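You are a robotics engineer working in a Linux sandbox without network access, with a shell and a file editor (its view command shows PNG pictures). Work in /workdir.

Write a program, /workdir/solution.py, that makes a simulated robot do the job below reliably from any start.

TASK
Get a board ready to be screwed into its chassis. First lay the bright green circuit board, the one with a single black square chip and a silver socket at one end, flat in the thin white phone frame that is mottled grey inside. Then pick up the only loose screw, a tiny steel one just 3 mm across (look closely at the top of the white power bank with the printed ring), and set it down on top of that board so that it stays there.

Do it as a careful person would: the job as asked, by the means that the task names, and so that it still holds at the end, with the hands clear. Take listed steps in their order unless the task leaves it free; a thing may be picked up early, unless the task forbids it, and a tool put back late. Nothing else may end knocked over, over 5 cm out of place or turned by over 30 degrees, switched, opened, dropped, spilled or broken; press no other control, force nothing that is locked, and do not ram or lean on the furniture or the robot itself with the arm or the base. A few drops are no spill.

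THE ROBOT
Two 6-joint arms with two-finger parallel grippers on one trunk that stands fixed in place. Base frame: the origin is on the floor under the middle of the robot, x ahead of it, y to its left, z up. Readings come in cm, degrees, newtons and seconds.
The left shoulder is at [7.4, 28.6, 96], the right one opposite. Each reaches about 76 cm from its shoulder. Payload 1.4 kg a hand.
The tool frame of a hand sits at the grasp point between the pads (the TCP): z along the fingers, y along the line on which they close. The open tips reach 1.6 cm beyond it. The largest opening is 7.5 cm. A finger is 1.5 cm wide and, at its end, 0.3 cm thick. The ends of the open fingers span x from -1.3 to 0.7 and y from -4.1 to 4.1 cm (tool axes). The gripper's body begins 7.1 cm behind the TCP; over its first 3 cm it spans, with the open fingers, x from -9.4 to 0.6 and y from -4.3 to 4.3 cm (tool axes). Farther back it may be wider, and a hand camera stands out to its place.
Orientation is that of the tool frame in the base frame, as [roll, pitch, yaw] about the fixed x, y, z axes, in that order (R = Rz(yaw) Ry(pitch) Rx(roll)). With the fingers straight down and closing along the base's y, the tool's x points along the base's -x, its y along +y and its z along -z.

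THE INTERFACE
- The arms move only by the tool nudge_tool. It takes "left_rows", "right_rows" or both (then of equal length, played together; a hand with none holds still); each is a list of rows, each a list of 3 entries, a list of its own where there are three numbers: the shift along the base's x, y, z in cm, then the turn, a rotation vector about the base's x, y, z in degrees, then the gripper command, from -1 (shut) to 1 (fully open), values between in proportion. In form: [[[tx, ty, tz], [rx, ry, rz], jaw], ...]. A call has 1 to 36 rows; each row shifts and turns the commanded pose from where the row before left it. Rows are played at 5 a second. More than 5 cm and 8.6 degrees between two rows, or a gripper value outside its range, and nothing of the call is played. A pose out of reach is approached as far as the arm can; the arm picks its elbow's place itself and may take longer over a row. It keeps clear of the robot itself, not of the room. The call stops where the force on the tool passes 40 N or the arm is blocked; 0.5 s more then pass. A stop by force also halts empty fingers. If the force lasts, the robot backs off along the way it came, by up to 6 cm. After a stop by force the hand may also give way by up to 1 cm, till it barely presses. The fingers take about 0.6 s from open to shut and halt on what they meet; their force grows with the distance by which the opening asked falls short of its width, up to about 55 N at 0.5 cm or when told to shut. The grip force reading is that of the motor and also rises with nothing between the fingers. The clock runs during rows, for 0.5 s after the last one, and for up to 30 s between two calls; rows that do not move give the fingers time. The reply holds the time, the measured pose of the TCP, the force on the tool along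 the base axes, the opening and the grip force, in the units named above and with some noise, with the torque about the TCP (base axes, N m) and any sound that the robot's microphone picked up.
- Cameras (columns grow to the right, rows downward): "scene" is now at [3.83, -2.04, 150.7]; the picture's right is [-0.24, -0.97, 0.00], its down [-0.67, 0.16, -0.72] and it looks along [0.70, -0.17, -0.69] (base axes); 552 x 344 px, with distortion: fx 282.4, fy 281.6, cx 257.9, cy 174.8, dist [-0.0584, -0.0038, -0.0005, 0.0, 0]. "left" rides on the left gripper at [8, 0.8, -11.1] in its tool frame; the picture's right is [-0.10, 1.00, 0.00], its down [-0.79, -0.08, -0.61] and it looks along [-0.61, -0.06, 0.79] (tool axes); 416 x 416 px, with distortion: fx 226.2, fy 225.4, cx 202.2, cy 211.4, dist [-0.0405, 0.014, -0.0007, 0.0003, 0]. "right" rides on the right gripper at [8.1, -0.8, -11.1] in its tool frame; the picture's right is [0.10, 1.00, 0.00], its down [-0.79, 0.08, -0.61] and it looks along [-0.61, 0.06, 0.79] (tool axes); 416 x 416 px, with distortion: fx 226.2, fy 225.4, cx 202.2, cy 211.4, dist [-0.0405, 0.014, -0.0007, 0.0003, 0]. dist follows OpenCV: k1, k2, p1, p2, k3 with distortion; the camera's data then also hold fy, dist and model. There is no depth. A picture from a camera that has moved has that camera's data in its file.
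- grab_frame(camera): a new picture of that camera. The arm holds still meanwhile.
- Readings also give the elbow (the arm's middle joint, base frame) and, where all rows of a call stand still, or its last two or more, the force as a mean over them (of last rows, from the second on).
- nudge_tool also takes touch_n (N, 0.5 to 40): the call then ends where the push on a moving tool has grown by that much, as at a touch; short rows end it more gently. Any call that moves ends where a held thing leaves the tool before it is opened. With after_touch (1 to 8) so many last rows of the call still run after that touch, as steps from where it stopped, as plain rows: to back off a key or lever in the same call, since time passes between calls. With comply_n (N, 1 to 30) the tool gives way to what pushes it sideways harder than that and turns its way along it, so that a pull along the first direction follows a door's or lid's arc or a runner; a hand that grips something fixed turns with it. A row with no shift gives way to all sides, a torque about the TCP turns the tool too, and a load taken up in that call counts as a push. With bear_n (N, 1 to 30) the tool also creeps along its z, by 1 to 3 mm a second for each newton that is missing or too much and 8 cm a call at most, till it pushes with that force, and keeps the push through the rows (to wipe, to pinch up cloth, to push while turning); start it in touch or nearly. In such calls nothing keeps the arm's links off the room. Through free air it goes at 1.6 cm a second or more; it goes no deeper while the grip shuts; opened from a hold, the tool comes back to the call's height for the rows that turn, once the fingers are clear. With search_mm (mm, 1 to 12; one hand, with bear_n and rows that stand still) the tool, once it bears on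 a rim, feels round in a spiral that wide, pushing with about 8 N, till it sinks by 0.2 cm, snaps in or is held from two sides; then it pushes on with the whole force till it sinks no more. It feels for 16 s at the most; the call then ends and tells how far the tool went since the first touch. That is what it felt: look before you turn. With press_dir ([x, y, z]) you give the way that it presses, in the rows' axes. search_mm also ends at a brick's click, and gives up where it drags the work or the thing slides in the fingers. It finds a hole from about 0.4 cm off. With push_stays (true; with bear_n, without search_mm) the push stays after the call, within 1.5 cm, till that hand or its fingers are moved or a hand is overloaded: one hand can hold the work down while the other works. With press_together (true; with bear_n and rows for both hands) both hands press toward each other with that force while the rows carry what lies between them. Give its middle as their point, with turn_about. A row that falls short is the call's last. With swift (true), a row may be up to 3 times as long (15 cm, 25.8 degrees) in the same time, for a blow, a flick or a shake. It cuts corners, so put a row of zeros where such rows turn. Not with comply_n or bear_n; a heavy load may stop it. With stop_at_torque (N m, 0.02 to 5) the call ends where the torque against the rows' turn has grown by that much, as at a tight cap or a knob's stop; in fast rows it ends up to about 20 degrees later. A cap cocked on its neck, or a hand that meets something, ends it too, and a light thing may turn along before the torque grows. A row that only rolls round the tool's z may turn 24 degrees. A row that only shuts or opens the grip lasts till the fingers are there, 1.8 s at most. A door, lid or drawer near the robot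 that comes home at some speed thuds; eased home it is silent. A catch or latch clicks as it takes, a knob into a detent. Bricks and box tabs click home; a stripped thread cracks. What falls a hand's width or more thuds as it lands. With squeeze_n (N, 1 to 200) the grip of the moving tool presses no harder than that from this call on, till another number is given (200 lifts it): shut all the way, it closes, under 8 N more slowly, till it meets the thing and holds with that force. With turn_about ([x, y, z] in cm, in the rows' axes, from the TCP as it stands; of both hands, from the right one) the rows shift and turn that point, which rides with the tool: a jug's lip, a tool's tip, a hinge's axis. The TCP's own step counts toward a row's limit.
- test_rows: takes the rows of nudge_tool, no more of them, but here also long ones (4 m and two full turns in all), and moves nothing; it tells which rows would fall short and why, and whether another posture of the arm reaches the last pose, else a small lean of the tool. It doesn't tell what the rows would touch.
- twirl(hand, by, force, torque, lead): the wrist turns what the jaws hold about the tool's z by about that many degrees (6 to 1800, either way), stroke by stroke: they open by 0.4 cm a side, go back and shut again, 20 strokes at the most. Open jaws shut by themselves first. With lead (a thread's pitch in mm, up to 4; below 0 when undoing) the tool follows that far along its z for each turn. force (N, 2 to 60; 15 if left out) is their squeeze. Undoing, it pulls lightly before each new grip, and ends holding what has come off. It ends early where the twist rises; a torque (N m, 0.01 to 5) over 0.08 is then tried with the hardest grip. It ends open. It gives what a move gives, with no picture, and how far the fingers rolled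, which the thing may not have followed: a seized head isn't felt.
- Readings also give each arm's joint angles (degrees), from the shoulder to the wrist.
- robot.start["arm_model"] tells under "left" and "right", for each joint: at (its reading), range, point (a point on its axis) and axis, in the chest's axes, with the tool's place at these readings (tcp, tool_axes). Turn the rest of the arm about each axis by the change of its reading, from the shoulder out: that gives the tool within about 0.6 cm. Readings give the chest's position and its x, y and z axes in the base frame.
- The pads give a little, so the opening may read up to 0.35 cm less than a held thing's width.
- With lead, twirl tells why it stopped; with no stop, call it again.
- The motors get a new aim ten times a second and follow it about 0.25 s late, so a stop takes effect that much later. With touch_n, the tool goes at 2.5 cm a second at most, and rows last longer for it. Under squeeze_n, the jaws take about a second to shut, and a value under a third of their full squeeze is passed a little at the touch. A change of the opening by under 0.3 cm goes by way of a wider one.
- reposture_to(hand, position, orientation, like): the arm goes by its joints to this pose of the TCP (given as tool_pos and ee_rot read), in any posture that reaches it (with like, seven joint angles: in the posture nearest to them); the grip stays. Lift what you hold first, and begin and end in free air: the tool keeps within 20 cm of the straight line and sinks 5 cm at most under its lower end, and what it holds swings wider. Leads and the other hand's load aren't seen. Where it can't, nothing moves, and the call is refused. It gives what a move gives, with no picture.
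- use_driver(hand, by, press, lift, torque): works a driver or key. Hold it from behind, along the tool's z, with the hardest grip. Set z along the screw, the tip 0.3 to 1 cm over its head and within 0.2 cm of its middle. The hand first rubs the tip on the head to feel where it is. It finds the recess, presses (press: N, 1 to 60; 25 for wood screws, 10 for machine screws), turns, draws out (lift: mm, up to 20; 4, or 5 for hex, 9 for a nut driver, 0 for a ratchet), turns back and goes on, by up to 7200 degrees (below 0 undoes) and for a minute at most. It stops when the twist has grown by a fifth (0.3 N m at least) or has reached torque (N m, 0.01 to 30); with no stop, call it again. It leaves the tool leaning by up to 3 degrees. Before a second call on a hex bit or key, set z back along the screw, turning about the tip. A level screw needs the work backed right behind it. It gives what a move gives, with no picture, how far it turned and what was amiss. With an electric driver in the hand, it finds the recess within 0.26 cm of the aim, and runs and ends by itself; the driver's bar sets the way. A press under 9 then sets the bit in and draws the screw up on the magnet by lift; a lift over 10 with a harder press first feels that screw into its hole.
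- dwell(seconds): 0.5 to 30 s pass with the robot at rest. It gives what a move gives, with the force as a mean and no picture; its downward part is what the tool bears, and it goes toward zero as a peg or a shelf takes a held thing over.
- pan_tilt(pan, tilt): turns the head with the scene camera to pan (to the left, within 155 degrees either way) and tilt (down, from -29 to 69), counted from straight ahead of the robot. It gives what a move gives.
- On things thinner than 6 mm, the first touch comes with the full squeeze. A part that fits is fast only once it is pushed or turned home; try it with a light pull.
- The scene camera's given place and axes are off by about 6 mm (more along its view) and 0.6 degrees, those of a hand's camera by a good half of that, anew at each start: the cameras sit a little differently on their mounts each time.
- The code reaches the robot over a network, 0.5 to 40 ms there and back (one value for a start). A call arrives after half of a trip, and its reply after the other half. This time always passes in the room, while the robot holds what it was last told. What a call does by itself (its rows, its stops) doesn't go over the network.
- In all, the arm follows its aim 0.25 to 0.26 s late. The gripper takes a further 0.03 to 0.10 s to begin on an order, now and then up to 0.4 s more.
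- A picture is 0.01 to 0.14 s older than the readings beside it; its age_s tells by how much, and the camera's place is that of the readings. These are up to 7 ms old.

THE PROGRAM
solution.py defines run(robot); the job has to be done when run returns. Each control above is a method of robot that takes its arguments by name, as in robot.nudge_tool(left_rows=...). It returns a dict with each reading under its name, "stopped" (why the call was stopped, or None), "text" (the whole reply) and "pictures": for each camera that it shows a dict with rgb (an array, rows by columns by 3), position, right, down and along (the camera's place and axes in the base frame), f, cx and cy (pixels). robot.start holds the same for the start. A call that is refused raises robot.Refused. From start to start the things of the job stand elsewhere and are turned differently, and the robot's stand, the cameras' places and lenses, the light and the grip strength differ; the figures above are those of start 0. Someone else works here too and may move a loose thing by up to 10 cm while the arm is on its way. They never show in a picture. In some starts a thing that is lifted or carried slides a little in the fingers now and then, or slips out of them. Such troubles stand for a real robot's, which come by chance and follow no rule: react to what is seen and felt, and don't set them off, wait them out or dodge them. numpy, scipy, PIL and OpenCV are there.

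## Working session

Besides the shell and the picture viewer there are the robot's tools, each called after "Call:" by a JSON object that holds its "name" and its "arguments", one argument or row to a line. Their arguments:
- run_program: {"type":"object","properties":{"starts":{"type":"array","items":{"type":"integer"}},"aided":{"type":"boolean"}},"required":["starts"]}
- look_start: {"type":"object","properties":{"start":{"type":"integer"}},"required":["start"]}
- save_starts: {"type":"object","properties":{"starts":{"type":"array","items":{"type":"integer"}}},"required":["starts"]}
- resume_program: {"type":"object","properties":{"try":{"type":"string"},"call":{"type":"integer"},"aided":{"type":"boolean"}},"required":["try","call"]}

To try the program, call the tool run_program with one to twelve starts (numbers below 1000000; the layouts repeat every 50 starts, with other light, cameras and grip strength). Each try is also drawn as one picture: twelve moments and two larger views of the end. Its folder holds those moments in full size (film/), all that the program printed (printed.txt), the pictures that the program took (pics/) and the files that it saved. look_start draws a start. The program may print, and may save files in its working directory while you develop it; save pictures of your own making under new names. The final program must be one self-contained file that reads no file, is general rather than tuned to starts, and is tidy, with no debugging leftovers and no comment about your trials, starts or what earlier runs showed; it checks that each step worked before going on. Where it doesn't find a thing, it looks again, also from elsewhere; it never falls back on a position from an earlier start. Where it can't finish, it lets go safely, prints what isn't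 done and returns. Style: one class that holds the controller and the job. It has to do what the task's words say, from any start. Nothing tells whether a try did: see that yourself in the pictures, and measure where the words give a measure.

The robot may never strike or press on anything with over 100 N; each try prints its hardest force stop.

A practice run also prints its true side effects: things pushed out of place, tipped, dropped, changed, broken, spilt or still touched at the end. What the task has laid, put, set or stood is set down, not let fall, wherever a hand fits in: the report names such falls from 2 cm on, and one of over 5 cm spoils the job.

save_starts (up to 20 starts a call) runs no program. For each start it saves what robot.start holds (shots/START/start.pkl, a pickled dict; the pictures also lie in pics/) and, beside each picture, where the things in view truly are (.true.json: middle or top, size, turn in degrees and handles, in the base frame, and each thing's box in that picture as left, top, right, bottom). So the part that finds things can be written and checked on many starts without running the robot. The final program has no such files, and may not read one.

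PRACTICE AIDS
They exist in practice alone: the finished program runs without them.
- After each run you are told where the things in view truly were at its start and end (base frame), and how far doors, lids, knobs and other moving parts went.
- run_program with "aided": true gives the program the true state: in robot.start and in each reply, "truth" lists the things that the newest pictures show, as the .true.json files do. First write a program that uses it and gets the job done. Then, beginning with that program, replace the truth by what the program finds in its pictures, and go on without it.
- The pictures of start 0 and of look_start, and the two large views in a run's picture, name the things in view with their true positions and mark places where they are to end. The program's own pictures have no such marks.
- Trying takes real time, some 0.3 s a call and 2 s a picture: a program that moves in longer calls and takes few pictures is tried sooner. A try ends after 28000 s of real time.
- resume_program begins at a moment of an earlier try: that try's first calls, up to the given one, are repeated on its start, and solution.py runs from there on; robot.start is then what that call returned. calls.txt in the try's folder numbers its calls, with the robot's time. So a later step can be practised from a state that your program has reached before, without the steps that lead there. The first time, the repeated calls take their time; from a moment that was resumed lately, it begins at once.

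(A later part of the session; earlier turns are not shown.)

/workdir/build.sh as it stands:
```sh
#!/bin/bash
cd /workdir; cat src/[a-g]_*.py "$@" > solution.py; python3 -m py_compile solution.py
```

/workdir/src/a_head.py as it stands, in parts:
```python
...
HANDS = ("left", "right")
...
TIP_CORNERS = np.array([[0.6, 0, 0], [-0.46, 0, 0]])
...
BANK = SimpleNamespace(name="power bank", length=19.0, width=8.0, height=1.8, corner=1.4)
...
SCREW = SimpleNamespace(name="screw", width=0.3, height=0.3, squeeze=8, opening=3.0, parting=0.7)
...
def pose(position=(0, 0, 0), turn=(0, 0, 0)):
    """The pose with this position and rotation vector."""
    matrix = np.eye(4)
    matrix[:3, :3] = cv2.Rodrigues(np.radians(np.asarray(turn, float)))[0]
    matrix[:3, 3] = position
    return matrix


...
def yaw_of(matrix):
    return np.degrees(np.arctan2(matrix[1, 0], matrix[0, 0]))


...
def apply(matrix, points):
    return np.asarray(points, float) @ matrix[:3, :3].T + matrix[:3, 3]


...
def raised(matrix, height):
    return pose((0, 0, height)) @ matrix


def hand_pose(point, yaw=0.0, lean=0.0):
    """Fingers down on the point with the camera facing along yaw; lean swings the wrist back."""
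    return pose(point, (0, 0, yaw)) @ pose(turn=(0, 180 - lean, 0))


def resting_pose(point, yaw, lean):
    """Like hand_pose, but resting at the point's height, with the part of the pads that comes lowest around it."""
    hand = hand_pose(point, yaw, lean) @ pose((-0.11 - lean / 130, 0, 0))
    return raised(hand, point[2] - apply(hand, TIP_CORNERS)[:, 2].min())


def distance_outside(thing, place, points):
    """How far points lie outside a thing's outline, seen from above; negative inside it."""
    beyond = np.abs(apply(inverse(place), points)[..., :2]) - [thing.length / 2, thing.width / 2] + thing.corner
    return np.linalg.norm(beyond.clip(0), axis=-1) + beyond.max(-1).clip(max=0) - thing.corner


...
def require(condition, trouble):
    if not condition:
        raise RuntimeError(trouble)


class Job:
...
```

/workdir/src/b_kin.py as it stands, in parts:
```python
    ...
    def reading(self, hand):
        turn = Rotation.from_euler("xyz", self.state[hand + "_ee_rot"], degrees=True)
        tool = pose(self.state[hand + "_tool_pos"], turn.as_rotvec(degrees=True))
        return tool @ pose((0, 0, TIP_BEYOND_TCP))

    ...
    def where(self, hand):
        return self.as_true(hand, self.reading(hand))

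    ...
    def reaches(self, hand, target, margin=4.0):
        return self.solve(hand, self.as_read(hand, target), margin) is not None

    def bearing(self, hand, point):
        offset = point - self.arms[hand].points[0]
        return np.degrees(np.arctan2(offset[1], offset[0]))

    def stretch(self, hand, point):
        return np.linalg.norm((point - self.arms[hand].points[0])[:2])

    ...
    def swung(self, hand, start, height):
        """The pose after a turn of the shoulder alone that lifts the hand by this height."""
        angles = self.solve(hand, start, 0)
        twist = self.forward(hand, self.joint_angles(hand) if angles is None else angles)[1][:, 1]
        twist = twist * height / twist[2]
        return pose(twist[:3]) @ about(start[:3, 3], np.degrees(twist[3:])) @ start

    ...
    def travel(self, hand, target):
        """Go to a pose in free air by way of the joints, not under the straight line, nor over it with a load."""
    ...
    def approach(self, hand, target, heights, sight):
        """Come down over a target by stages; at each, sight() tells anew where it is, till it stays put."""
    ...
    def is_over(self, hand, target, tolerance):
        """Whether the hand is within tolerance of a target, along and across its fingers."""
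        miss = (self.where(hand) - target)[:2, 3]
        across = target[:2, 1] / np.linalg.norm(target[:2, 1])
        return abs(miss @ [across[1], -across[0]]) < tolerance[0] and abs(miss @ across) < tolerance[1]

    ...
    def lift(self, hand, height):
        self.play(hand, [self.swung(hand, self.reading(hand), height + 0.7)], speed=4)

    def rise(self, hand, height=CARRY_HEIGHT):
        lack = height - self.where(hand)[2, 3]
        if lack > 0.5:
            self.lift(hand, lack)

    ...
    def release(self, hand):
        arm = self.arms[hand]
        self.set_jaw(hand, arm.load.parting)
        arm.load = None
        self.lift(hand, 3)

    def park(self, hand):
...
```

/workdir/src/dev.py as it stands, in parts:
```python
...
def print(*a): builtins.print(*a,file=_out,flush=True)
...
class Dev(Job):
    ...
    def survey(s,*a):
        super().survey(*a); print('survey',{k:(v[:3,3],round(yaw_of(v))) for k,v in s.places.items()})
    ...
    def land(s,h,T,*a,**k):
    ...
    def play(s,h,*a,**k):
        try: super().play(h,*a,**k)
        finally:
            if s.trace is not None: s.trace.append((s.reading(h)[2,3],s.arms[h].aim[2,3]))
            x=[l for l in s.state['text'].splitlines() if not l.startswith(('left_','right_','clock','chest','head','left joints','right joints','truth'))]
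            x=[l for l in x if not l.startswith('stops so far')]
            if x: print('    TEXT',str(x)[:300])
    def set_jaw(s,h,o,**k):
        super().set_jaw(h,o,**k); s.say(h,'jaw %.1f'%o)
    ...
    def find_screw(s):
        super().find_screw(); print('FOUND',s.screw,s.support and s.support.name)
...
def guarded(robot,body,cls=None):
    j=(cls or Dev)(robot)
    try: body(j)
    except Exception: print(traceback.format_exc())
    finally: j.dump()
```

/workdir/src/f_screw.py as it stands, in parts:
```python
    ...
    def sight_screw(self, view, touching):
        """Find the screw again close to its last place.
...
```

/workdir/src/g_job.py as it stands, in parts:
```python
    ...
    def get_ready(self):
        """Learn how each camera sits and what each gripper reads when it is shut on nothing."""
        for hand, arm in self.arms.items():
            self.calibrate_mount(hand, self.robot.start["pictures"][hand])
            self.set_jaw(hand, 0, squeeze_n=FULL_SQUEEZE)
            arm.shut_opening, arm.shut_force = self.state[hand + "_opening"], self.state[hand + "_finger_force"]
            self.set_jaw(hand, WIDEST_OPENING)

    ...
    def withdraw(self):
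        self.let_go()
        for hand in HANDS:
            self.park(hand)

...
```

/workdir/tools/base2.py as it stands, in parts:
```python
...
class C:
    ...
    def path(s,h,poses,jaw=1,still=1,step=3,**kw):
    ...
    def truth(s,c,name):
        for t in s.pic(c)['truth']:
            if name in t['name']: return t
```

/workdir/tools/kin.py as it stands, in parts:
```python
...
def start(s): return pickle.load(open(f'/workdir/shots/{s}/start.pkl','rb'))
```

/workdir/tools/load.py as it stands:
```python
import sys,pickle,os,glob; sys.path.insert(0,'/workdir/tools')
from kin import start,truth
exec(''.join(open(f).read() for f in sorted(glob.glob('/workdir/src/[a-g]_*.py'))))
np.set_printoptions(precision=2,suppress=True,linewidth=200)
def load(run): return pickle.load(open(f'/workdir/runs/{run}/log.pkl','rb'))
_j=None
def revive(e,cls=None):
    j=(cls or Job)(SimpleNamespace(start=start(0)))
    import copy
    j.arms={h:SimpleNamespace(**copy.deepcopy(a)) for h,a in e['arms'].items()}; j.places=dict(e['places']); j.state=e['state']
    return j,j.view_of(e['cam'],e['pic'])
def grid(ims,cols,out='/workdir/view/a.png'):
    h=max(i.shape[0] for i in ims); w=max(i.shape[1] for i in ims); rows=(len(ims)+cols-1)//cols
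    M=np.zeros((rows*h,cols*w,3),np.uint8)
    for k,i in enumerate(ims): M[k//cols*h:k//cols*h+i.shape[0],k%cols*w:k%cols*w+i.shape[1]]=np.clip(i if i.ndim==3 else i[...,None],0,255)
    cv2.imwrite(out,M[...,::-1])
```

Call:
{"name": "run_program", "arguments": {
  "starts": [5,13,19,24,25,28],
  "aided": true
}}

```text
start 5: the program ran to its end; ended at 270 s after 174 calls; force stops 0; side effects: none; picture: runs/040_start5/film.png
truly, at the start (base frame, cm): charging board middle [49.2, -19.9, 76.3], turned 150.0 degrees; white phone frame middle [56.6, -4.7, 76.3], turned -165.0 degrees; wireless power bank middle [47.9, 15.0, 76.9], turned 0.0 degrees; power bank button middle [50.4, 6.9, 77.9], slid to -0.0 (shut 0.0, open 0.2); red opened phone middle [68.5, 7.0, 76.4], turned -90.0 degrees
truly, at the end (base frame, cm): charging board middle [49.2, -19.9, 76.3], turned 150.0 degrees; white phone frame middle [56.6, -4.7, 76.3], turned -165.0 degrees; hot plate dial middle [83.5, -7.8, 78.8], turned to -50.0 degrees (shut -50.0, open 50.0); charger power button middle [82.7, -28.2, 78.5], slid to -0.0 (shut 0.0, open 0.2); red opened phone middle [68.5, 7.0, 76.4], turned -90.0 degrees; battery charger middle [87.5, -25.0, 77.4], turned -90.0 degrees; charger lid middle [88.6, -24.9, 79.3], turned to -0.0 degrees (shut 0.0, open 105.0); hot plate power button middle [84.3, 4.8, 79.1], slid to -0.0 (shut 0.0, open 0.2); screen hot plate middle [90.0, -2.0, 79.6], turned -90.0 degrees; wireless power bank middle [47.9, 15.0, 76.9], turned 0.0 degrees; cordless soldering iron middle [84.2, -46.5, 78.6], turned 0.0 degrees; soldering iron rest middle [82.4, -46.5, 77.4], turned 0.0 degrees; gold back cover middle [83.0, 15.5,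 76.3], turned -4.0 degrees; screen hot plate cord middle [100.5, -13.8, 78.3]; screen hot plate plug middle [104.0, -16.0, 87.0], turned -90.0 degrees; battery charger cord middle [100.2, -31.4, 78.3]
truly, parts that move: power bank button slides from 0 (shut) to 2 (open) mm: -0 at the start, -0 to -0 on the way, -0 at the end; hot plate power button slides from 0 (shut) to 2 (open) mm: -0 at the start, -0 to -0 on the way, -0 at the end; hot plate dial turns from -50 (shut) to 50 (open) degrees: -50 at the start, -50 to -50 on the way, -50 at the end; charger lid turns from 0 (shut) to 105 (open) degrees: -0 at the start, -0 to -0 on the way, -0 at the end; alcohol spray bottle trigger turns from 0 (shut) to 20 (open) degrees: -0 at the start, -0 to -0 on the way, -0 at the end; charger power button slides from 0 (shut) to 2 (open) mm: -0 at the start, -0 to -0 on the way, -0 at the end

start 13: the program ran to its end; ended at 788 s after 517 calls; force stops 0; side effects: none; picture: runs/040_start13/film.png
truly, at the start (base frame, cm): charging board middle [48.6, -29.5, 76.3], turned -152.0 degrees; white phone frame middle [66.5, -6.5, 76.3], turned 87.0 degrees; power bank button middle [50.4, 6.9, 77.9], slid to -0.0 (shut 0.0, open 0.2); wireless power bank middle [47.9, 15.0, 76.9], turned 0.0 degrees; red opened phone middle [68.5, 7.0, 76.4], turned -90.0 degrees
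truly, at the end (base frame, cm): charging board middle [48.6, -29.5, 76.3], turned -152.0 degrees; white phone frame middle [66.5, -6.5, 76.3], turned 87.0 degrees; wireless power bank middle [47.9, 14.9, 76.9], turned 0.0 degrees; power bank button middle [50.4, 6.8, 77.9], slid to -0.0 (shut 0.0, open 0.2)
truly, parts that move: power bank button slides from 0 (shut) to 2 (open) mm: -0 at the start, -0 to -0 on the way, -0 at the end; hot plate power button slides from 0 (shut) to 2 (open) mm: -0 at the start, -0 to -0 on the way, -0 at the end; hot plate dial turns from -50 (shut) to 50 (open) degrees: -50 at the start, -50 to -50 on the way, -50 at the end; charger lid turns from 0 (shut) to 105 (open) degrees: -0 at the start, -0 to -0 on the way, -0 at the end

start 19: the program ran to its end; ended at 808 s after 563 calls; force stops 0; side effects: none; picture: runs/040_start19/film.png
truly, at the start (base frame, cm): charging board middle [39.3, -29.7, 76.3], turned 34.0 degrees; white phone frame middle [62.9, -11.8, 76.3], turned -86.0 degrees; wireless power bank middle [47.9, 10.0, 76.9], turned 0.0 degrees; power bank button middle [50.4, 1.9, 77.9], slid to -0.0 (shut 0.0, open 0.2); red opened phone middle [68.5, 2.0, 76.4], turned -90.0 degrees
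truly, at the end (base frame, cm): charging board middle [39.3, -29.7, 76.3], turned 34.0 degrees; white phone frame middle [62.9, -11.8, 76.3], turned -86.0 degrees; tiny loose screw middle [48.4, 9.2, 77.9], turned -86.0 degrees; wireless power bank middle [47.9, 9.8, 76.9], turned 0.0 degrees
truly, parts that move: power bank button slides from 0 (shut) to 2 (open) mm: -0 at the start, -0 to -0 on the way, -0 at the end; hot plate dial turns from -50 (shut) to 50 (open) degrees: -50 at the start, -50 to -50 on the way, -50 at the end; hot plate power button slides from 0 (shut) to 2 (open) mm: -0 at the start, -0 to -0 on the way, -0 at the end

start 24: the program ran to its end; ended at 226 s after 138 calls; force stops 0; side effects: none; picture: runs/040_start24/film.png
truly, at the start (base frame, cm): charging board middle [37.6, -15.4, 76.3], turned -170.0 degrees; white phone frame middle [61.6, -11.4, 76.3], turned -66.0 degrees; wireless power bank middle [47.9, 10.0, 76.9], turned 0.0 degrees; power bank button middle [50.4, 1.9, 77.9], slid to -0.0 (shut 0.0, open 0.2); red opened phone middle [68.5, 2.0, 76.4], turned -90.0 degrees
truly, at the end (base frame, cm): charging board middle [37.6, -15.4, 76.3], turned -170.0 degrees; white phone frame middle [61.6, -11.4, 76.3], turned -66.0 degrees; wireless power bank middle [47.9, 10.0, 76.9], turned 0.0 degrees
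truly, parts that move: power bank button slides from 0 (shut) to 2 (open) mm: -0 at the start, -0 to -0 on the way, -0 at the end; hot plate power button slides from 0 (shut) to 2 (open) mm: -0 at the start, -0 to -0 on the way, -0 at the end; hot plate dial turns from -50 (shut) to 50 (open) degrees: -50 at the start, -50 to -50 on the way, -50 at the end; charger power button slides from 0 (shut) to 2 (open) mm: -0 at the start, -0 to -0 on the way, -0 at the end; charger lid turns from 0 (shut) to 105 (open) degrees: -0 at the start, -0 to -0 on the way, -0 at the end

start 25: the program ran to its end; ended at 257 s after 157 calls; force stops 0; side effects: loose screw tipped; loose screw on the floor; loose screw was dropped, not set down; picture: runs/040_start25/film.png
truly, at the start (base frame, cm): charging board middle [36.0, -20.6, 76.3], turned 142.0 degrees; white phone frame middle [41.7, -6.8, 76.3], turned -23.0 degrees; power bank button middle [45.4, 6.9, 77.9], slid to -0.0 (shut 0.0, open 0.2); wireless power bank middle [42.9, 15.0, 76.9], turned 0.0 degrees; red opened phone middle [63.5, 7.0, 76.4], turned -90.0 degrees
truly, at the end (base frame, cm): charging board middle [36.0, -20.6, 76.3], turned 142.0 degrees; white phone frame middle [41.7, -6.8, 76.3], turned -23.0 degrees; wireless power bank middle [42.9, 15.0, 76.9], turned 0.0 degrees; red opened phone middle [63.5, 7.0, 76.4], turned -90.0 degrees; dark grey phone middle [82.0, 33.4, 76.9], turned 13.0 degrees; gold back cover middle [78.0, 15.5, 76.3], turned -4.0 degrees; green precision screwdriver middle [82.5, 42.1, 77.0], turned -6.0 degrees; beige rag middle [84.9, 27.3, 77.0], its own corners [[76.3, 30.9, 76.3], [79.9, 19.7, 76.2], [92.4, 24.5, 76.6], [90.2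, 34.7, 76.8]], 73% lying open; hot plate power button middle [79.3, 4.8, 79.1], slid to -0.0 (shut 0.0, open 0.2); blue rear housing middle [77.6, 59.0, 77.0], turned 48.0 degrees; green lens cloth middle [89.9, 31.4, 76.4], its own corners [[87.0, 34.7, 76.3], [87.8, 27.8, 76.4], [88.0, 27.3, 76.5], [86.9, 34.2, 76.4]], 56% lying open; blue repair mat middle [84.9, 47.3, 76.5], turned -90.0 degrees; black and silver mid-frame middle [85.0, 56.9, 76.5], turned -26.0 degrees
truly, parts that move: power bank button slides from 0 (shut) to 2 (open) mm: -0 at the start, -0 to -0 on the way, -0 at the end; hot plate dial turns from -50 (shut) to 50 (open) degrees: -50 at the start, -50 to -50 on the way, -50 at the end; hot plate power button slides from 0 (shut) to 2 (open) mm: -0 at the start, -0 to -0 on the way, -0 at the end; alcohol spray bottle trigger turns from 0 (shut) to 20 (open) degrees: -0 at the start, -0 to -0 on the way, -0 at the end; charger lid turns from 0 (shut) to 105 (open) degrees: -0 at the start, -0 to -0 on the way, -0 at the end; charger power button slides from 0 (shut) to 2 (open) mm: -0 at the start, -0 to -0 on the way, -0 at the end

start 28: the program ran to its end; ended at 537 s after 357 calls; force stops 0; side effects: none; picture: runs/040_start28/film.png
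truly, at the start (base frame, cm): charging board middle [43.9, -26.6, 76.3], turned 20.0 degrees; white phone frame middle [60.8, -11.9, 76.3], turned -158.0 degrees; wireless power bank middle [47.9, 10.0, 76.9], turned 0.0 degrees; power bank button middle [50.4, 1.9, 77.9], slid to -0.0 (shut 0.0, open 0.2); red opened phone middle [68.5, 2.0, 76.4], turned -90.0 degrees
truly, at the end (base frame, cm): charging board middle [43.9, -26.6, 76.3], turned 20.0 degrees; white phone frame middle [60.8, -11.9, 76.3], turned -158.0 degrees; wireless power bank middle [47.9, 10.0, 76.9], turned 0.0 degrees
truly, parts that move: power bank button slides from 0 (shut) to 2 (open) mm: -0 at the start, -0 to -0 on the way, -0 at the end; hot plate dial turns from -50 (shut) to 50 (open) degrees: -50 at the start, -50 to -50 on the way, -50 at the end; hot plate power button slides from 0 (shut) to 2 (open) mm: -0 at the start, -0 to -0 on the way, -0 at the end
```

```bash
cd /workdir; for d in runs/040_*; do echo $d; grep  '^CYCLE\|^EMPTY\|Error' $d/out.txt | cut -c7-250; done
```

```text
runs/040_start13
[(0.0, 38.3), (0.0, 36.1)]
0 bank was 0 lean 16 38 l0.25,0.13 l0.23,-0.00 l-0.02,0.02 c-0.01,0.07 shut-0.02,0.04=0.00/48 shut-0.02,0.04=0.00/48 rel=0.00/48 -> tilt 0 off 1.9
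1 wood was 0 lean 16 38 l0.94,-0.11 l0.15,-0.13 l-0.19,-0.11 l-0.00,0.02 c0.03,0.00 shut0.07,-0.01=0.00/51 shut0.07,-0.01=0.00/50 rel=0.00/50 -> tilt 0 off 1.5
2 bank was 0 l0.17,-0.10 l0.13,0.02 c0.20,0.03 l0.06,0.03 c0.07,0.06 shut0.07,0.00=0.00/42 shut0.07,0.01=0.00/42 rel=0.00/42 TROUBLE the fingers missed the screw
3 bank was 0 lean 16 32 l0.46,0.22 l-0.02,-0.01 c0.05,0.05 shut0.22,0.06=0.10/3 rel=0.10/3 -> tilt 0 off 1.7
4 wood was 0 lean 16 44 l0.72,-0.13 l0.24,-0.04 l-0.11,0.04 c0.02,-0.05 shut0.15,-0.05=0.06/5 rel=0.06/6 -> tilt 0 off 1.3
5 bank was 0 l0.42,-0.19 l-0.05,0.06 c0.12,0.17 shut0.26,0.21=0.00/0 shut0.26,0.21=0.00/0 rel=0.00/0 TROUBLE the fingers missed the screw
6 bank was 0 lean 16 24 l0.27,0.25 l0.24,-0.22 l-0.11,0.08 c-0.07,0.12 shut0.09,0.13=0.10/4 rel=0.10/4 -> tilt 0 off 1.9
7 wood was 0 l0.76,-0.08 l0.13,0.04 c0.24,-0.00 l0.37,0.14 l0.34,0.00 l-0.09,-0.06 c0.15,-0.06 shut0.15,-0.06=0.03/26 shut0.15,-0.06=0.03/26 rel=0.03/26 TROUBLE the fingers missed the screw
8 wood was 0 l1.29,-0.09 l-0.17,0.06 l0.14,0.05 l-0.02,0.02 c-0.00,0.06 shut0.18,0.05=0.00/38 shut0.18,0.05=0.00/38 rel=0.00/38 TROUBLE the fingers missed the screw
runs/040_start19
[(0.0, 42.9), (0.0, 39.4)]
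0 bank was 0 TROUBLE the screw is no longer where it was
1 bank was 116 lean 16 38 l0.62,0.10 l0.08,0.11 c0.07,0.13 shut0.08,0.12=0.25/10 rel=0.25/10 -> tilt 0 off 1.4
2 wood was 0 lean 20 28 l0.54,-0.12 l0.06,0.02 c0.05,0.01 shut0.07,0.03=0.09/5 rel=0.09/5 -> tilt 0 off 1.3
3 bank was 0 lean 16 32 l0.58,0.15 l-0.15,0.07 l0.04,0.06 c0.04,0.08 shut0.05,0.09=0.07/8 rel=0.07/8 -> tilt 0 off 1.2
4 wood was 0 lean 16 44 l0.53,0.15 l0.13,-0.06 c0.06,-0.09 shut0.07,-0.07=0.00/55 shut0.07,-0.07=0.00/56 rel=0.00/56 -> tilt 0 off 1.2
5 bank was 0 l0.57,0.11 l-0.20,0.07 l0.00,-0.01 c0.00,-0.00 shut0.00,-0.00=0.00/46 shut0.00,-0.00=0.00/46 rel=0.00/46 TROUBLE the fingers missed the screw
6 bank was 0 lean 16 32 l0.51,0.22 l0.05,-0.03 c0.05,0.06 shut0.04,0.05=0.09/4 rel=0.09/4 -> tilt 0 off 1.1
7 wood was 0 lean 16 24 l0.55,0.13 l-0.18,-0.00 l0.24,-0.00 l-0.13,-0.04 c-0.06,-0.08 shut-0.06,-0.10=0.07/8 rel=0.07/8 -> tilt 0 off 1.3
8 bank was 0 lean 20 42 l0.40,0.20 l0.03,-0.03 c0.11,0.12 shut0.17,0.10=0.00/56 shut0.17,0.10=0.00/56 rel=0.00/56 -> tilt 0 off 1.2
9 wood was 0 lean 16 32 l0.57,0.11 l-0.02,0.03 c0.01,0.04 shut0.02,0.05=0.09/5 rel=0.09/4 -> tilt 0 off 1.6
10 bank was 0 lean 16 32 l0.55,0.14 l0.10,0.10 c0.22,0.26 l0.23,0.19 l-0.11,0.02 c-0.01,0.12 shut0.01,0.14=0.07/9 rel=0.07/9 -> tilt 0 off 1.1
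11 wood was 0 lean 20 46 l0.64,0.10 l0.04,-0.07 c0.16,-0.09 shut0.18,-0.12=0.00/55 shut0.18,-0.12=0.00/56 rel=0.00/56 -> tilt 0 off 1.3
runs/040_start24
[(0.0, 42.2), (0.0, 37.9)]
0 bank was 0 lean 16 44 l0.23,0.25 l0.24,0.07 l0.06,-0.08 c0.06,-0.06 shut0.07,-0.11=0.00/55 shut0.08,-0.10=0.00/55 TROUBLE the screw has slipped from the fingers
1 wood was 0 l-0.26,0.00 l0.11,0.14 c0.17,0.19 l0.00,0.01 c0.03,0.03 shut0.02,0.05=0.00/43 shut0.02,0.05=0.00/42 rel=0.00/42 TROUBLE the fingers missed the screw
ise RuntimeError(trouble)
eError: the fingers missed the screw
ise RuntimeError(trouble)
eError: the left hand can't reach its goal
runs/040_start25
[(0.0, 40.6), (0.0, 40.4)]
0 bank was 0 l0.55,-0.14 l-0.03,0.02 c-0.03,0.05 shut-0.03,0.03=0.00/40 shut-0.03,0.03=0.00/41 rel=0.00/41 TROUBLE the fingers missed the screw
1 bank was 116 l0.61,-0.22 l-0.02,-0.06 c-0.02,-0.06 shut0.03,0.01=0.00/40 shut0.03,0.01=0.00/41 rel=0.00/41 TROUBLE the fingers missed the screw
2 bank was 90 l0.31,-0.23 l0.08,-0.03 c0.06,-0.05 shut0.07,-0.05=0.00/32THUD shut0.07,-0.05=0.00/31THUD rel=0.00/31 TROUBLE the fingers missed the screw
ise RuntimeError(trouble)
eError: the fingers missed the screw
ise RuntimeError(trouble)
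eError: the screw is nowhere to be seen
runs/040_start28
[(0.0, 42.4), (0.0, 42.0)]
0 bank was 0 TROUBLE the screw is no longer where it was
1 bank was 0 l0.19,-0.14 l0.47,0.11 l-0.22,-0.07 l0.13,0.09 c0.15,0.09 shut0.21,0.16=0.00/42 shut0.21,0.16=0.00/42 rel=0.00/42 TROUBLE the fingers missed the screw
2 bank was 0 l0.53,0.09 l-0.16,-0.07 l0.38,0.20 l-0.15,-0.02 l-0.12,-0.11 c-0.03,-0.03 shut-0.03,-0.00=0.00/0 shut-0.04,0.00=0.00/0 rel=0.00/0 TROUBLE the fingers missed the screw
3 bank was 0 lean 16 24 l0.51,0.08 l0.20,0.06 l0.03,0.12 c0.12,0.18 l0.47,-0.02 l0.08,0.13 c0.25,0.25 l0.34,0.02 l0.15,0.16 l0.39,0.07 l-0.01,0.01 c0.04,0.04 shut0.12,0.04=0.07/3 rel=0.09/5 -> tilt 0 off 2.7
4 wood was 0 l-0.52,0.28 l-0.42,-0.02 l-0.02,0.02 c0.31,0.04 l-0.38,0.18 l-0.05,0.05 c0.14,0.15 shut0.09,0.10=0.00/14 shut0.09,0.10=0.00/14 rel=0.00/14 TROUBLE the fingers missed the screw
runs/040_start5
[(0.0, 43.0), (0.0, 41.1)]
0 bank was 0 l0.59,0.06 l-0.21,0.09 l0.23,0.03 l-0.17,-0.04 l-0.09,-0.14 c-0.08,-0.11 shut-0.05,-0.12=0.00/44 shut-0.05,-0.12=0.00/43 rel=0.00/43 TROUBLE the fingers missed the screw
1 bank was 0 lean 16 32 l0.54,0.06 l0.04,-0.05 c0.04,-0.05 shut0.05,-0.03=0.07/5 TROUBLE the left hand can't reach its goal
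ise RuntimeError(trouble)
eError: the left hand can't reach its goal
ise RuntimeError(trouble)
eError: the screw is nowhere to be seen
```

```bash
cd /workdir && sed -n 12,75p runs/040_start25/out.txt | cut -c1-200 | grep -v poised
```

```text
    specks bank 19.3@[42.9 16.7] 4.1@[41.5 12.6] 2.8@[42.1  7.5]
FOUND [42.95 16.75 77.8 ] power bank
  look#3 left t=24 board[36.0, -20.6, 76.3]/142.0/0
    spot power bank [43.46 14.98 76.  ] 90.5 err [ 0.16 -4.83  0.    0.15] q [21.6 28.1 94.9 45.2 89.5  0.1]
    jaw 3.0 l true [42.3  15.29 85.16] lag [-0.21  0.19 -0.54] [0.2 0.9 0.5] F [0.01, 0.24, -1.6] op 2.94 0.0  26.1
  look#4 left t=28 board[36.0, -20.6, 76.3]/142.0/0
    spot power bank [43.33 15.09 76.  ] 90.9 err [ 0.13 -4.52  0.    0.38] q [18.8 31.9 98.2 33.4 88.4 -0.2]
    specks bank 19.3@[43.1 17. ] 4.0@[40.1  7.7] 3.6@[46.  12.9]
    trace z-floor/aim-floor 1.12/0.80 1.01/0.45 0.99/0.10 0.98/-0.25 1.03/0.56
    down l true [43.5  16.71 78.19] lag [ 0.2  -0.12  0.47] [-0.3 -0.7 -0.1] F [-0.6, 1.1, 2.7] op 2.94 0.0  36.6
  look#5 left t=38 board[36.0, -20.6, 76.3]/142.0/0 screw[41.2, 9.3, 77.9]/26.0/116
    spot power bank [43.21 15.08 76.  ] 90.2 err [ 1.06 -2.4   0.    0.33] q [ 18.9  35.8 100.5  31.6  88.4  -0.3]
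    specks bank 20.1@[41.4  9.2] 6.4@[44.3 16.7] 5.1@[45.1 15.8]
    sighted miss [-0.58 -0.14 -0.05]
    trace z-floor/aim-floor 1.19/0.80 0.96/0.45 0.94/0.10 0.93/-0.25 0.96/0.52
    down l true [43.   17.   78.13] lag [ 0.2  -0.07  0.44] [-0.2 -0.7  0. ] F [0.4, -1.4, 3.0] op 2.94 0.0  47.8
  look#6 left t=49 board[36.0, -20.6, 76.3]/142.0/0
    spot power bank [43.22 15.04 76.  ] 90.2 err [ 0.93 -2.45  0.    0.32] q [ 18.6  33.1 105.5  27.1  88.   -0.6]
    specks bank 23.1@[41.4  9.2] 7.9@[43.8 16.7] 7.7@[44.9 15.4]
    sighted miss [-0.02  0.02 -0.18]
    landed miss [-0.02  0.03  0.17] [-0.2 -0.4 -0.3] l true [43.01 16.98 78.14] lag [ 0.01 -0.02  0.02] [ 0.   0.  -0.1] F [1.5, -1.3, 0.5] op 2.94 0.2  48.8
    jaw 0.9 l true [43.02 17.   78.13] lag [0.02 0.   0.01] [ 0.1 -0.  -0.1] F [0.06, 0.02, 0.28] op 0.9 0.0  50.4
    jaw 0.0 l true [43.01 16.99 78.13] lag [ 0.01 -0.01  0.01] [ 0.1 -0.  -0.1] F [0.55, -0.41, 0.2] op 0.0 40.5  51.7
    jaw 0.0 l true [43.01 16.99 78.13] lag [ 0.01 -0.01  0.01] [ 0.1 -0.  -0.1] F [0.16, -0.24, 0.3] op 0.0 40.7  52.9
    jaw 0.7 l true [43.01 16.99 78.13] lag [ 0.01 -0.01  0.01] [ 0.   0.  -0.1] F [0.18, -0.09, -0.5] op 0.6 0.0  54.2
CYCLE 0 bank was 0 l0.55,-0.14 l-0.03,0.02 c-0.03,0.05 shut-0.03,0.03=0.00/40 shut-0.03,0.03=0.00/41 rel=0.00/41 TROUBLE the fingers missed the screw
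  look#7 left t=58 board[36.0, -20.6, 76.3]/142.0/0
    spot power bank [43.48 15.07 76.  ] 90.5 err [ 0.17 -4.05  0.    0.18] q [ 22.3  24.9 100.4  40.9  94.9  21.7]
  look#8 left t=61 board[36.0, -20.6, 76.3]/142.0/0 screw[41.2, 9.3, 77.9]/26.0/116
    spot power bank [43.05 15.09 76.  ] 90.9 err [ 0.06 -1.51  0.    0.36] q [ 21.9  29.9 104.9  16.6 100.3  19.8]
    specks bank 26.7@[41.6  9.4] 3.0@[41.6 12.8] 3.0@[45.3 20.1]
FOUND [41.56  9.39 77.8 ] power bank
    jaw 3.0 l true [48.84 14.77 81.78] lag [ 0.05 -0.32  0.47] [-0.6 -0.4 -0. ] F [-0.87, -0.68, 1.31] op 3.0 0.1  62.6
  look#9 left t=65 board[36.0, -20.6, 76.3]/142.0/0 screw[41.2, 9.3, 77.9]/26.0/116
  look#10 left t=67 board[36.0, -20.6, 76.3]/142.0/0
    spot power bank [43.58 15.2  76.  ] 90.8 err [ 0.17 -4.89  0.    0.17] q [21.8 27.8 94.9 44.5 89.5 -0.1]
    jaw 3.0 l true [42.62 15.15 85.39] lag [ 0.02 -0.12 -0.35] [ 0.1 -0.3 -0.1] F [4.11, -2.32, -0.06] op 3.0 0.0  68.7
  look#11 left t=71 board[36.0, -20.6, 76.3]/142.0/0
    spot power bank [43.21 14.63 76.  ] 90.5 err [ 0.06 -2.15  0.    0.56] q [28.2 35.  94.1 34.9 87.4 -0.2]
    specks bank 23.2@[41.5  9. ] 3.1@[43.8  7.8] 3.0@[40.3 12.5]
    trace z-floor/aim-floor 1.25/0.80 1.25/0.45 1.23/0.10 1.26/0.79
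    down l true [41.87  8.78 78.42] lag [ 0.21 -0.07  0.47] [-0.4 -0.6  0.1] F [1.5, -0.6, 2.3] op 3.0 0.1  78.8
  look#12 left t=80 board[36.0, -20.6, 76.3]/142.0/0
    spot power bank [43.36 14.62 76.  ] 90.8 err [-0.12 -1.43  0.    0.54] q [30.1 36.9 98.9 29.2 89.   0.7]
    specks bank 19.4@[41.7  9. ] 3.4@[44.6 16.9] 3.3@[42.1  7.7]
    sighted miss [-0.71 -0.22 -0.28]
    trace z-floor/aim-floor 1.24/0.80 1.23/0.45 1.22/0.10 1.25/0.79
    down l true [41.41  9.27 78.42] lag [ 0.19 -0.1   0.46] [-0.3 -0.5 -0.1] F [0.9, -1.2, 3.3] op 3.0 0.0  89.1
  look#13 left t=90 board[36.0, -20.6, 76.3]/142.0/0
    spot power bank [43.4  14.61 76.  ] 90.8 err [-0.07 -1.41  0.    0.58] q [ 30.1  35.4 101.3  27.8  89.5   0.5]
    specks bank 10.5@[41.7  9. ] 3.2@[43.5 12.7] 2.4@[46.1 12.7]
    sighted miss [-0.12 -0.06 -0.5 ]
    landed miss [-0.05 -0.04  0.52] [-0.4 -0.6 -0.2] l true [41.39  9.23 78.48] lag [-0.02 -0.04  0.02] [ 0. -0. -0.] F [1.1, -0.6, 1.5] op 3.0 0.1  90.0
    jaw 0.9 l true [41.39  9.22 78.48] lag [-0.02 -0.05  0.02] [ 0. -0. -0.] F [1.15, -0.77, 0.4] op 0.99 0.0  91.6
    jaw 0.0 l true [41.47  9.27 78.61] lag [ 0.06 -0.01  0.15] [ 0.1 -0.3  0.1] F [0.94, -0.33, 0.69] op 0.0 40.4  93.0
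    jaw 0.0 l true [41.47  9.27 78.6 ] lag [ 0.06 -0.01  0.14] [ 0.1 -0.3  0.1] F [0.72, -0.81, 0.72] op 0.0 41.0  94.1
    jaw 0.7 l true [41.51  9.22 78.61] lag [ 0.1  -0.05  0.15] [-0.  -0.4  0.1] F [0.07, -0.08, 0.91] op 0.6 0.0  95.5
CYCLE 1 bank was 116 l0.61,-0.22 l-0.02,-0.06 c-0.02,-0.06 shut0.03,0.01=0.00/40 shut0.03,0.01=0.00/41 rel=0.00/41 TROUBLE the fingers missed the screw
  look#14 left t=100 board[36.0, -20.6, 76.3]/142.0/0
    spot power bank [43.53 15.18 76.  ] 91.0 err [ 0.01 -3.96  0.    0.16] q [ 23.8  25.4 100.3  40.1  96.7  23.3]
```

```bash
cd /workdir && cat > /tmp/q.py <<'EOF'
import sys,re; sys.path.insert(0,'/workdir/tools')
from load import *
j=Job(SimpleNamespace(start=start(0)))
for h in HANDS:
  for z in (77.8,76):
    for x in (42.9,47.9,52.9):
        o=[]
        for y in (-5,11.9,16.9,21.9):
            P=np.array([x,y,z]); L=[l for l in range(-4,48,2) if j.reaches(h,resting_pose(P,j.bearing(h,P),l),3)]
            o.append('%s(%.0f)'%(L[:1],j.stretch(h,P)))
        print(h,z,x,*o)
print(j.arms['left'].range)
EOF
python3 /tmp/q.py; grep -A14 "CYCLE 0" runs/040_start5/out.txt | tail -3 | cut -c1-200;  grep -B12 "CYCLE 1 " runs/040_start5/out.txt | cut -c1-200
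```

```text
left 77.8 42.9 [8](51) [-4](41) [-4](39) [-4](38)
left 77.8 47.9 [16](55) [-4](46) [-4](44) [-4](43)
left 77.8 52.9 [24](59) [6](50) [2](49) [0](48)
left 76 42.9 [6](51) [-4](41) [-4](39) [-4](38)
left 76 47.9 [14](55) [-4](46) [-4](44) [-4](43)
left 76 52.9 [24](59) [6](50) [2](49) [-2](48)
right 77.8 42.9 [-4](45) [18](56) [26](60) [36](64)
right 77.8 47.9 [2](49) [26](59) [34](63) [44](67)
right 77.8 52.9 [12](53) [34](63) [42](66) [](70)
right 76 42.9 [-4](45) [18](56) [26](60) [36](64)
right 76 47.9 [2](49) [26](59) [34](63) [42](67)
right 76 52.9 [12](53) [34](63) [42](66) [](70)
[[-148.  173.]
 [ -88.  118.]
 [   2.  175.]
 [ -88.   88.]
 [   2.  178.]
 [-118.  118.]]
  look#14 left t=108 board[49.2, -19.9, 76.3]/150.0/0 screw[47.6, 15.5, 77.9]/-87.0/0
    spot power bank [48.39 14.79 76.  ] 90.4 err [-0.81 -1.83  0.    0.05] q [19.5 40.4 83.5 38.2 90.4  0.2]
    specks bank 31.1@[47.9 15.3] 6.7@[45.1  7.4] 5.2@[49.3  6. ]
    trace z-floor/aim-floor 1.06/0.80 0.98/0.45 0.96/0.10 0.94/-0.25 0.96/0.48
    down l true [47.84 15.14 78.13] lag [ 0.2  -0.15  0.48] [-0.2 -0.5 -0.1] F [1.7, -1.4, 4.3] op 2.99 0.1  134.7
  look#16 left t=136 board[49.2, -19.9, 76.3]/150.0/0
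    spot power bank [48.27 14.75 76.  ] 89.6 err [ 0.1   0.05  0.   -0.  ] q [19.5 41.1 90.8 32.2 89.9  0.2]
    specks bank 12.0@[47.8 15.2] 3.4@[50.2 13.1] 3.1@[49.2 14.2]
    sighted miss [-0.08 -0.05 -0.16]
    landed miss [ 0.02 -0.05  0.17] [ 0.   0.2 -0.1] l true [47.83 15.11 78.14] lag [-0.01 -0.03  0.03] [ 0.1 -0.   0. ] F [-0.8, 1.1, 1.5] op 2.99 0.2  135.6
    jaw 0.9 l true [47.83 15.1  78.13] lag [-0.01 -0.04  0.02] [ 0.2 -0.1 -0. ] F [-0.69, 0.51, 0.73] op 0.79 0.0  137.1
    jaw 0.0 l true [47.86 15.12 78.13] lag [ 0.01 -0.02  0.02] [ 0.1 -0.2 -0. ] F [-0.6, 0.26, 0.89] op 0.07 5.0  138.6
    PICKED lean 16 l true [48.38 14.9  79.22] lag [-0.34  0.08 -1.08] [0.4 1.2 0. ] F [1.4, 0.0, -1.5] op 0.07 4.9  139.9
  look#17 left t=144 board[49.2, -19.9, 76.3]/150.0/0
    spot power bank [56.51  7.42 76.  ] 176.4 err [ 1.82 -3.66  0.    0.5 ] q [ 38.9  35.6 106.8   3.   90.1   0.5]
CYCLE 1 bank was 0 lean 16 32 l0.54,0.06 l0.04,-0.05 c0.04,-0.05 shut0.05,-0.03=0.07/5 TROUBLE the left hand can't reach its goal
```

```bash
cd /workdir && cat > /tmp/t14.py <<'EOF'
def rp(point,yaw,lean,x):
    hand = hand_pose(point, yaw, lean) @ pose((-x, 0, 0))
    return raised(hand, point[2] - apply(hand, TIP_CORNERS)[:, 2].min())
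class Dev3(Dev):
    tilt=None; tpos=None
    def look(s,c):
        v=super().look(c); t=s.truth.get('tiny loose screw')
        if t: s.tilt=t['tilt']; s.tpos=np.array(t['centre'])
        return v
    def spot(s,view,thing,radius=13.):
        return super().spot(view,thing,radius=0 if s.bare_view else radius)
def check(j,h):
    j.tilt=j.tpos=None; j.set_jaw(h,3)
    for k in range(2):
        y=j.bearing(h,j.screw); P=apply(pose(j.screw,(0,0,y)),(5.5+.3*k,0,0)); P[2]=78.9
        for lean in range(16,46,4):
            T=resting_pose(P,y,lean)
            if j.reaches(h,T): break
        j.travel(h,T); j.look(h)
        if j.tilt is not None: return
def place(j,w):
    j.support=BANK if distance_outside(BANK,j.places['power bank'],w)<0 else None; j.screw=np.r_[w[:2],77.8 if j.support else 76]
def body(j):
    j.get_ready(); j.survey(); rng=np.random.default_rng(int(j.places['board'][0,3]*100)); print('EMPTY',[(a.shut_opening,a.shut_force) for a in j.arms.values()])
    h='left'; a=j.arms[h]; bad=0; j.find_screw(); j.bare_view=SimpleNamespace(name=h); j.park('right')
    G=lambda:'%.2f/%.0f'%(j.state[h+'_opening'],j.state[h+'_finger_force'])
    def M(T):
        m=(j.where(h)-T)[:2,3]; u=T[:2,1]/np.linalg.norm(T[:2,1]); return np.array([m@[u[1],-u[0]],m@u])
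    off=int(rng.integers(len(CFG)))
    for n in range(N):
      lean,x,press,sq=CFG[(n+off)%len(CFG)]; R=['CYCLE','bank' if j.support else 'wood','was',j.tilt,'cfg',lean,x,press,sq]
      try:
        yaw=j.bearing(h,j.screw)
        def sight(touching=False):
            if touching: j.play(h,[j.swung(h,j.reading(h),-j.stretch(h,j.screw)*np.radians(press)-1e-6)])
            v=j.look(h); S=j.sight_screw(v,touching)
            if not touching: r=v.camera[:3,3]-S; S=S+.27*r*[1,1,0]/r[2]
            return rp(S,yaw,lean,x)
        j.set_jaw(h,3); T=j.approach(h,rp(j.screw,yaw,lean,x),(3,),sight)
        for k in range(3):
            T=j.land(h,T,(.15,.15),.8,lambda:sight(True)); j.set_jaw(h,.9)
            if j.is_over(h,T,(.2,.2)): break
            j.lift(h,1.2); j.set_jaw(h,3)
        else: require(False,'creep')
        m0=M(T); z0=j.reading(h); S=j.screw.copy(); R+=['#%d'%len(j.log),'x %.2f y %.2f'%(x+m0[0],m0[1])]
        try: j.set_jaw(h,0,squeeze_n=sq)
        except RuntimeError as e: R.append('STOP')
        R+=['d %.2f %.2f %.2f'%(*(M(T)-m0),(j.reading(h)-z0)[2,3]),G()]
        if 'thud' in j.state['text']: R.append('THUD')
        a.load=SCREW; w=j.where(h)[:3,3]; b=j.places['power bank']; sg=np.sign(yaw_of(b))
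        P=apply(b,(rng.uniform(-1,3)*sg,rng.uniform(-1,1),1.8) if not j.support else (rng.uniform(-3,0)*sg,sg*8.5,0))
        l2=min(lean+int(rng.choice(DL)),46)
        while not j.reaches(h,resting_pose(P,j.bearing(h,P),l2),6) and l2>10: l2-=2
        try:
            j.rise(h); j.look(h); R.append('up '+G())
            T=resting_pose(P,j.bearing(h,P),l2); j.travel(h,raised(T,2.5+1.2*(P[2]<77))); j.land(h,T,(1.5,1.5),1.2); R.append('put %d '%l2+G())
        except RuntimeError as e: R.append('SLIP' if 'left the' in str(e) else 'ERR '+str(e))
        w2=j.where(h)[:3,3]; a.load=SCREW; j.release(h); place(j,w2); j.rise(h,80); check(j,h)
        if j.tpos is not None and np.linalg.norm((j.tpos-w2)[:2])>2: place(j,j.tpos)
        try: j.travel(h,resting_pose(j.screw+[0,0,3.5],j.bearing(h,j.screw),10)); j.sight_screw(j.look(h),False)
        except RuntimeError:
            try:
                j.screw=S; place(j,S); j.find_screw(); j.park('right'); check(j,h)
            except RuntimeError: print(*R,'LOST'); break
        print(*R,'from %.1f to %.1f'%(np.linalg.norm((j.screw-S)[:2]),np.linalg.norm((j.screw-w2)[:2])),'tilt',j.tilt)
      except RuntimeError as e:
        print(*R,'TROUBLE',e); bad+=1
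        if bad>3: break
        a.load=None; j.rise(h); j.find_screw(); j.park('right'); check(j,h)
    j.withdraw()
def run(robot): guarded(robot,body,Dev3)
EOF
cat > /tmp/c14.py <<'EOF'
CFG=[(4,.2,.25,8),(8,.27,.25,8),(4,.2,.25,3),(8,.27,.25,3),(4,0,.25,8)]; N=15; DL=[16,28,36,42]
EOF
./build.sh src/dev.py /tmp/c14.py /tmp/t14.py
```

```text
(no output)
```

Call:
{"name": "run_program", "arguments": {
  "starts": [5,13,19,24,28,29],
  "aided": true
}}

```text
start 5: the program ran to its end; ended at 661 s after 436 calls; force stops 0; side effects: loose screw tipped; picture: runs/041_start5/film.png
truly, at the start (base frame, cm): charging board middle [49.2, -19.9, 76.3], turned 150.0 degrees; white phone frame middle [56.6, -4.7, 76.3], turned -165.0 degrees; wireless power bank middle [47.9, 15.0, 76.9], turned 0.0 degrees; power bank button middle [50.4, 6.9, 77.9], slid to -0.0 (shut 0.0, open 0.2); red opened phone middle [68.5, 7.0, 76.4], turned -90.0 degrees
truly, at the end (base frame, cm): charging board middle [49.2, -19.9, 76.3], turned 150.0 degrees; white phone frame middle [56.6, -4.7, 76.3], turned -165.0 degrees; wireless power bank middle [47.9, 15.0, 76.9], turned 0.0 degrees
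truly, parts that move: power bank button slides from 0 (shut) to 2 (open) mm: -0 at the start, -0 to -0 on the way, -0 at the end; hot plate power button slides from 0 (shut) to 2 (open) mm: -0 at the start, -0 to -0 on the way, -0 at the end; hot plate dial turns from -50 (shut) to 50 (open) degrees: -50 at the start, -50 to -50 on the way, -50 at the end; alcohol spray bottle trigger turns from 0 (shut) to 20 (open) degrees: -0 at the start, -0 to -0 on the way, -0 at the end; charger power button slides from 0 (shut) to 2 (open) mm: -0 at the start, -0 to -0 on the way, -0 at the end; charger lid turns from 0 (shut) to 105 (open) degrees: -0 at the start, -0 to -0 on the way, -0 at the end

start 13: the program ran to its end; ended at 422 s after 275 calls; force stops 0; side effects: loose screw tipped; picture: runs/041_start13/film.png
truly, at the start (base frame, cm): charging board middle [48.6, -29.5, 76.3], turned -152.0 degrees; white phone frame middle [66.5, -6.5, 76.3], turned 87.0 degrees; power bank button middle [50.4, 6.9, 77.9], slid to -0.0 (shut 0.0, open 0.2); wireless power bank middle [47.9, 15.0, 76.9], turned 0.0 degrees; red opened phone middle [68.5, 7.0, 76.4], turned -90.0 degrees
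truly, at the end (base frame, cm): charging board middle [48.6, -29.5, 76.3], turned -152.0 degrees; white phone frame middle [66.5, -6.5, 76.3], turned 87.0 degrees; wireless power bank middle [48.8, 15.7, 76.9], turned 0.0 degrees; power bank button middle [51.3, 7.6, 77.9], slid to -0.0 (shut 0.0, open 0.2)
truly, parts that move: power bank button slides from 0 (shut) to 2 (open) mm: -0 at the start, -0 to -0 on the way, -0 at the end; hot plate power button slides from 0 (shut) to 2 (open) mm: -0 at the start, -0 to -0 on the way, -0 at the end; hot plate dial turns from -50 (shut) to 50 (open) degrees: -50 at the start, -50 to -50 on the way, -50 at the end

start 19: the program ran to its end; ended at 936 s after 653 calls; force stops 0; side effects: none; picture: runs/041_start19/film.png
truly, at the start (base frame, cm): charging board middle [39.3, -29.7, 76.3], turned 34.0 degrees; white phone frame middle [62.9, -11.8, 76.3], turned -86.0 degrees; wireless power bank middle [47.9, 10.0, 76.9], turned 0.0 degrees; power bank button middle [50.4, 1.9, 77.9], slid to -0.0 (shut 0.0, open 0.2); red opened phone middle [68.5, 2.0, 76.4], turned -90.0 degrees
truly, at the end (base frame, cm): charging board middle [39.3, -29.7, 76.3], turned 34.0 degrees; white phone frame middle [62.9, -11.8, 76.3], turned -86.0 degrees; wireless power bank middle [47.7, 10.1, 76.9], turned 0.0 degrees
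truly, parts that move: power bank button slides from 0 (shut) to 2 (open) mm: -0 at the start, -0 to -0 on the way, -0 at the end; hot plate dial turns from -50 (shut) to 50 (open) degrees: -50 at the start, -50 to -50 on the way, -50 at the end; hot plate power button slides from 0 (shut) to 2 (open) mm: -0 at the start, -0 to -0 on the way, -0 at the end

start 24: the program ran to its end; ended at 574 s after 416 calls; force stops 0; side effects: none; picture: runs/041_start24/film.png
truly, at the start (base frame, cm): charging board middle [37.6, -15.4, 76.3], turned -170.0 degrees; white phone frame middle [61.6, -11.4, 76.3], turned -66.0 degrees; wireless power bank middle [47.9, 10.0, 76.9], turned 0.0 degrees; power bank button middle [50.4, 1.9, 77.9], slid to -0.0 (shut 0.0, open 0.2); red opened phone middle [68.5, 2.0, 76.4], turned -90.0 degrees
truly, at the end (base frame, cm): charging board middle [37.6, -15.4, 76.3], turned -170.0 degrees; white phone frame middle [61.6, -11.4, 76.3], turned -66.0 degrees; wireless power bank middle [47.9, 10.0, 76.9], turned 0.0 degrees
truly, parts that move: power bank button slides from 0 (shut) to 2 (open) mm: -0 at the start, -0 to -0 on the way, -0 at the end; hot plate power button slides from 0 (shut) to 2 (open) mm: -0 at the start, -0 to -0 on the way, -0 at the end; hot plate dial turns from -50 (shut) to 50 (open) degrees: -50 at the start, -50 to -50 on the way, -50 at the end

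start 28: the program ran to its end; ended at 118 s after 63 calls; force stops 0; side effects: loose screw was dragged, not carried; picture: runs/041_start28/film.png
truly, at the start (base frame, cm): charging board middle [43.9, -26.6, 76.3], turned 20.0 degrees; white phone frame middle [60.8, -11.9, 76.3], turned -158.0 degrees; wireless power bank middle [47.9, 10.0, 76.9], turned 0.0 degrees; power bank button middle [50.4, 1.9, 77.9], slid to -0.0 (shut 0.0, open 0.2); red opened phone middle [68.5, 2.0, 76.4], turned -90.0 degrees
truly, at the end (base frame, cm): charging board middle [43.9, -26.6, 76.3], turned 20.0 degrees; white phone frame middle [60.8, -11.9, 76.3], turned -158.0 degrees; hot plate dial middle [83.5, -12.8, 78.8], turned to -50.0 degrees (shut -50.0, open 50.0); charger power button middle [82.7, -33.2, 78.5], slid to -0.0 (shut 0.0, open 0.2); battery charger middle [87.5, -30.0, 77.4], turned -90.0 degrees; charger lid middle [88.6, -29.9, 79.3], turned to -0.0 degrees (shut 0.0, open 105.0); red opened phone middle [68.5, 2.0, 76.4], turned -90.0 degrees; screen hot plate middle [90.0, -7.0, 79.6], turned -90.0 degrees; hot plate power button middle [84.3, -0.2, 79.1], slid to -0.0 (shut 0.0, open 0.2); cordless soldering iron middle [84.2, -51.5, 78.6], turned 0.0 degrees; soldering iron rest middle [82.4, -51.5, 77.4], turned 0.0 degrees; screen hot plate cord middle [100.5, -18.8, 78.3]; screen hot plate plug middle [104.0, -21.0, 87.0], turned -90.0 degrees; wireless power bank middle [47.9, 10.0, 76.9], turned 0.0 degrees; battery charger cord middle [100.2, -36.4, 78.3]; gold back cover middle [83.0, 10.5, 76.3], turned -4.0 degrees
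truly, parts that move: power bank button slides from 0 (shut) to 2 (open) mm: -0 at the start, -0 to -0 on the way, -0 at the end; hot plate dial turns from -50 (shut) to 50 (open) degrees: -50 at the start, -50 to -50 on the way, -50 at the end; hot plate power button slides from 0 (shut) to 2 (open) mm: -0 at the start, -0 to -0 on the way, -0 at the end; alcohol spray bottle trigger turns from 0 (shut) to 20 (open) degrees: -0 at the start, -0 to -0 on the way, -0 at the end; charger lid turns from 0 (shut) to 105 (open) degrees: -0 at the start, -0 to -0 on the way, -0 at the end; charger power button slides from 0 (shut) to 2 (open) mm: -0 at the start, -0 to -0 on the way, -0 at the end

start 29: the program ran to its end; ended at 549 s after 376 calls; force stops 0; side effects: none; picture: runs/041_start29/film.png
truly, at the start (base frame, cm): charging board middle [46.3, -14.5, 76.3], turned 179.0 degrees; white phone frame middle [64.1, -10.8, 76.3], turned -9.0 degrees; wireless power bank middle [52.9, 10.0, 76.9], turned 0.0 degrees; power bank button middle [55.4, 1.9, 77.9], slid to -0.0 (shut 0.0, open 0.2)
truly, at the end (base frame, cm): charging board middle [46.3, -14.5, 76.3], turned 179.0 degrees; white phone frame middle [64.1, -10.8, 76.3], turned -9.0 degrees; tiny loose screw middle [45.4, 9.6, 76.1], turned -95.0 degrees; wireless power bank middle [52.9, 10.0, 76.9], turned 0.0 degrees
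truly, parts that move: power bank button slides from 0 (shut) to 2 (open) mm: -0 at the start, -0 to -0 on the way, -0 at the end; hot plate power button slides from 0 (shut) to 2 (open) mm: -0 at the start, -0 to -0 on the way, -0 at the end; hot plate dial turns from -50 (shut) to 50 (open) degrees: -50 at the start, -50 to -50 on the way, -50 at the end
```

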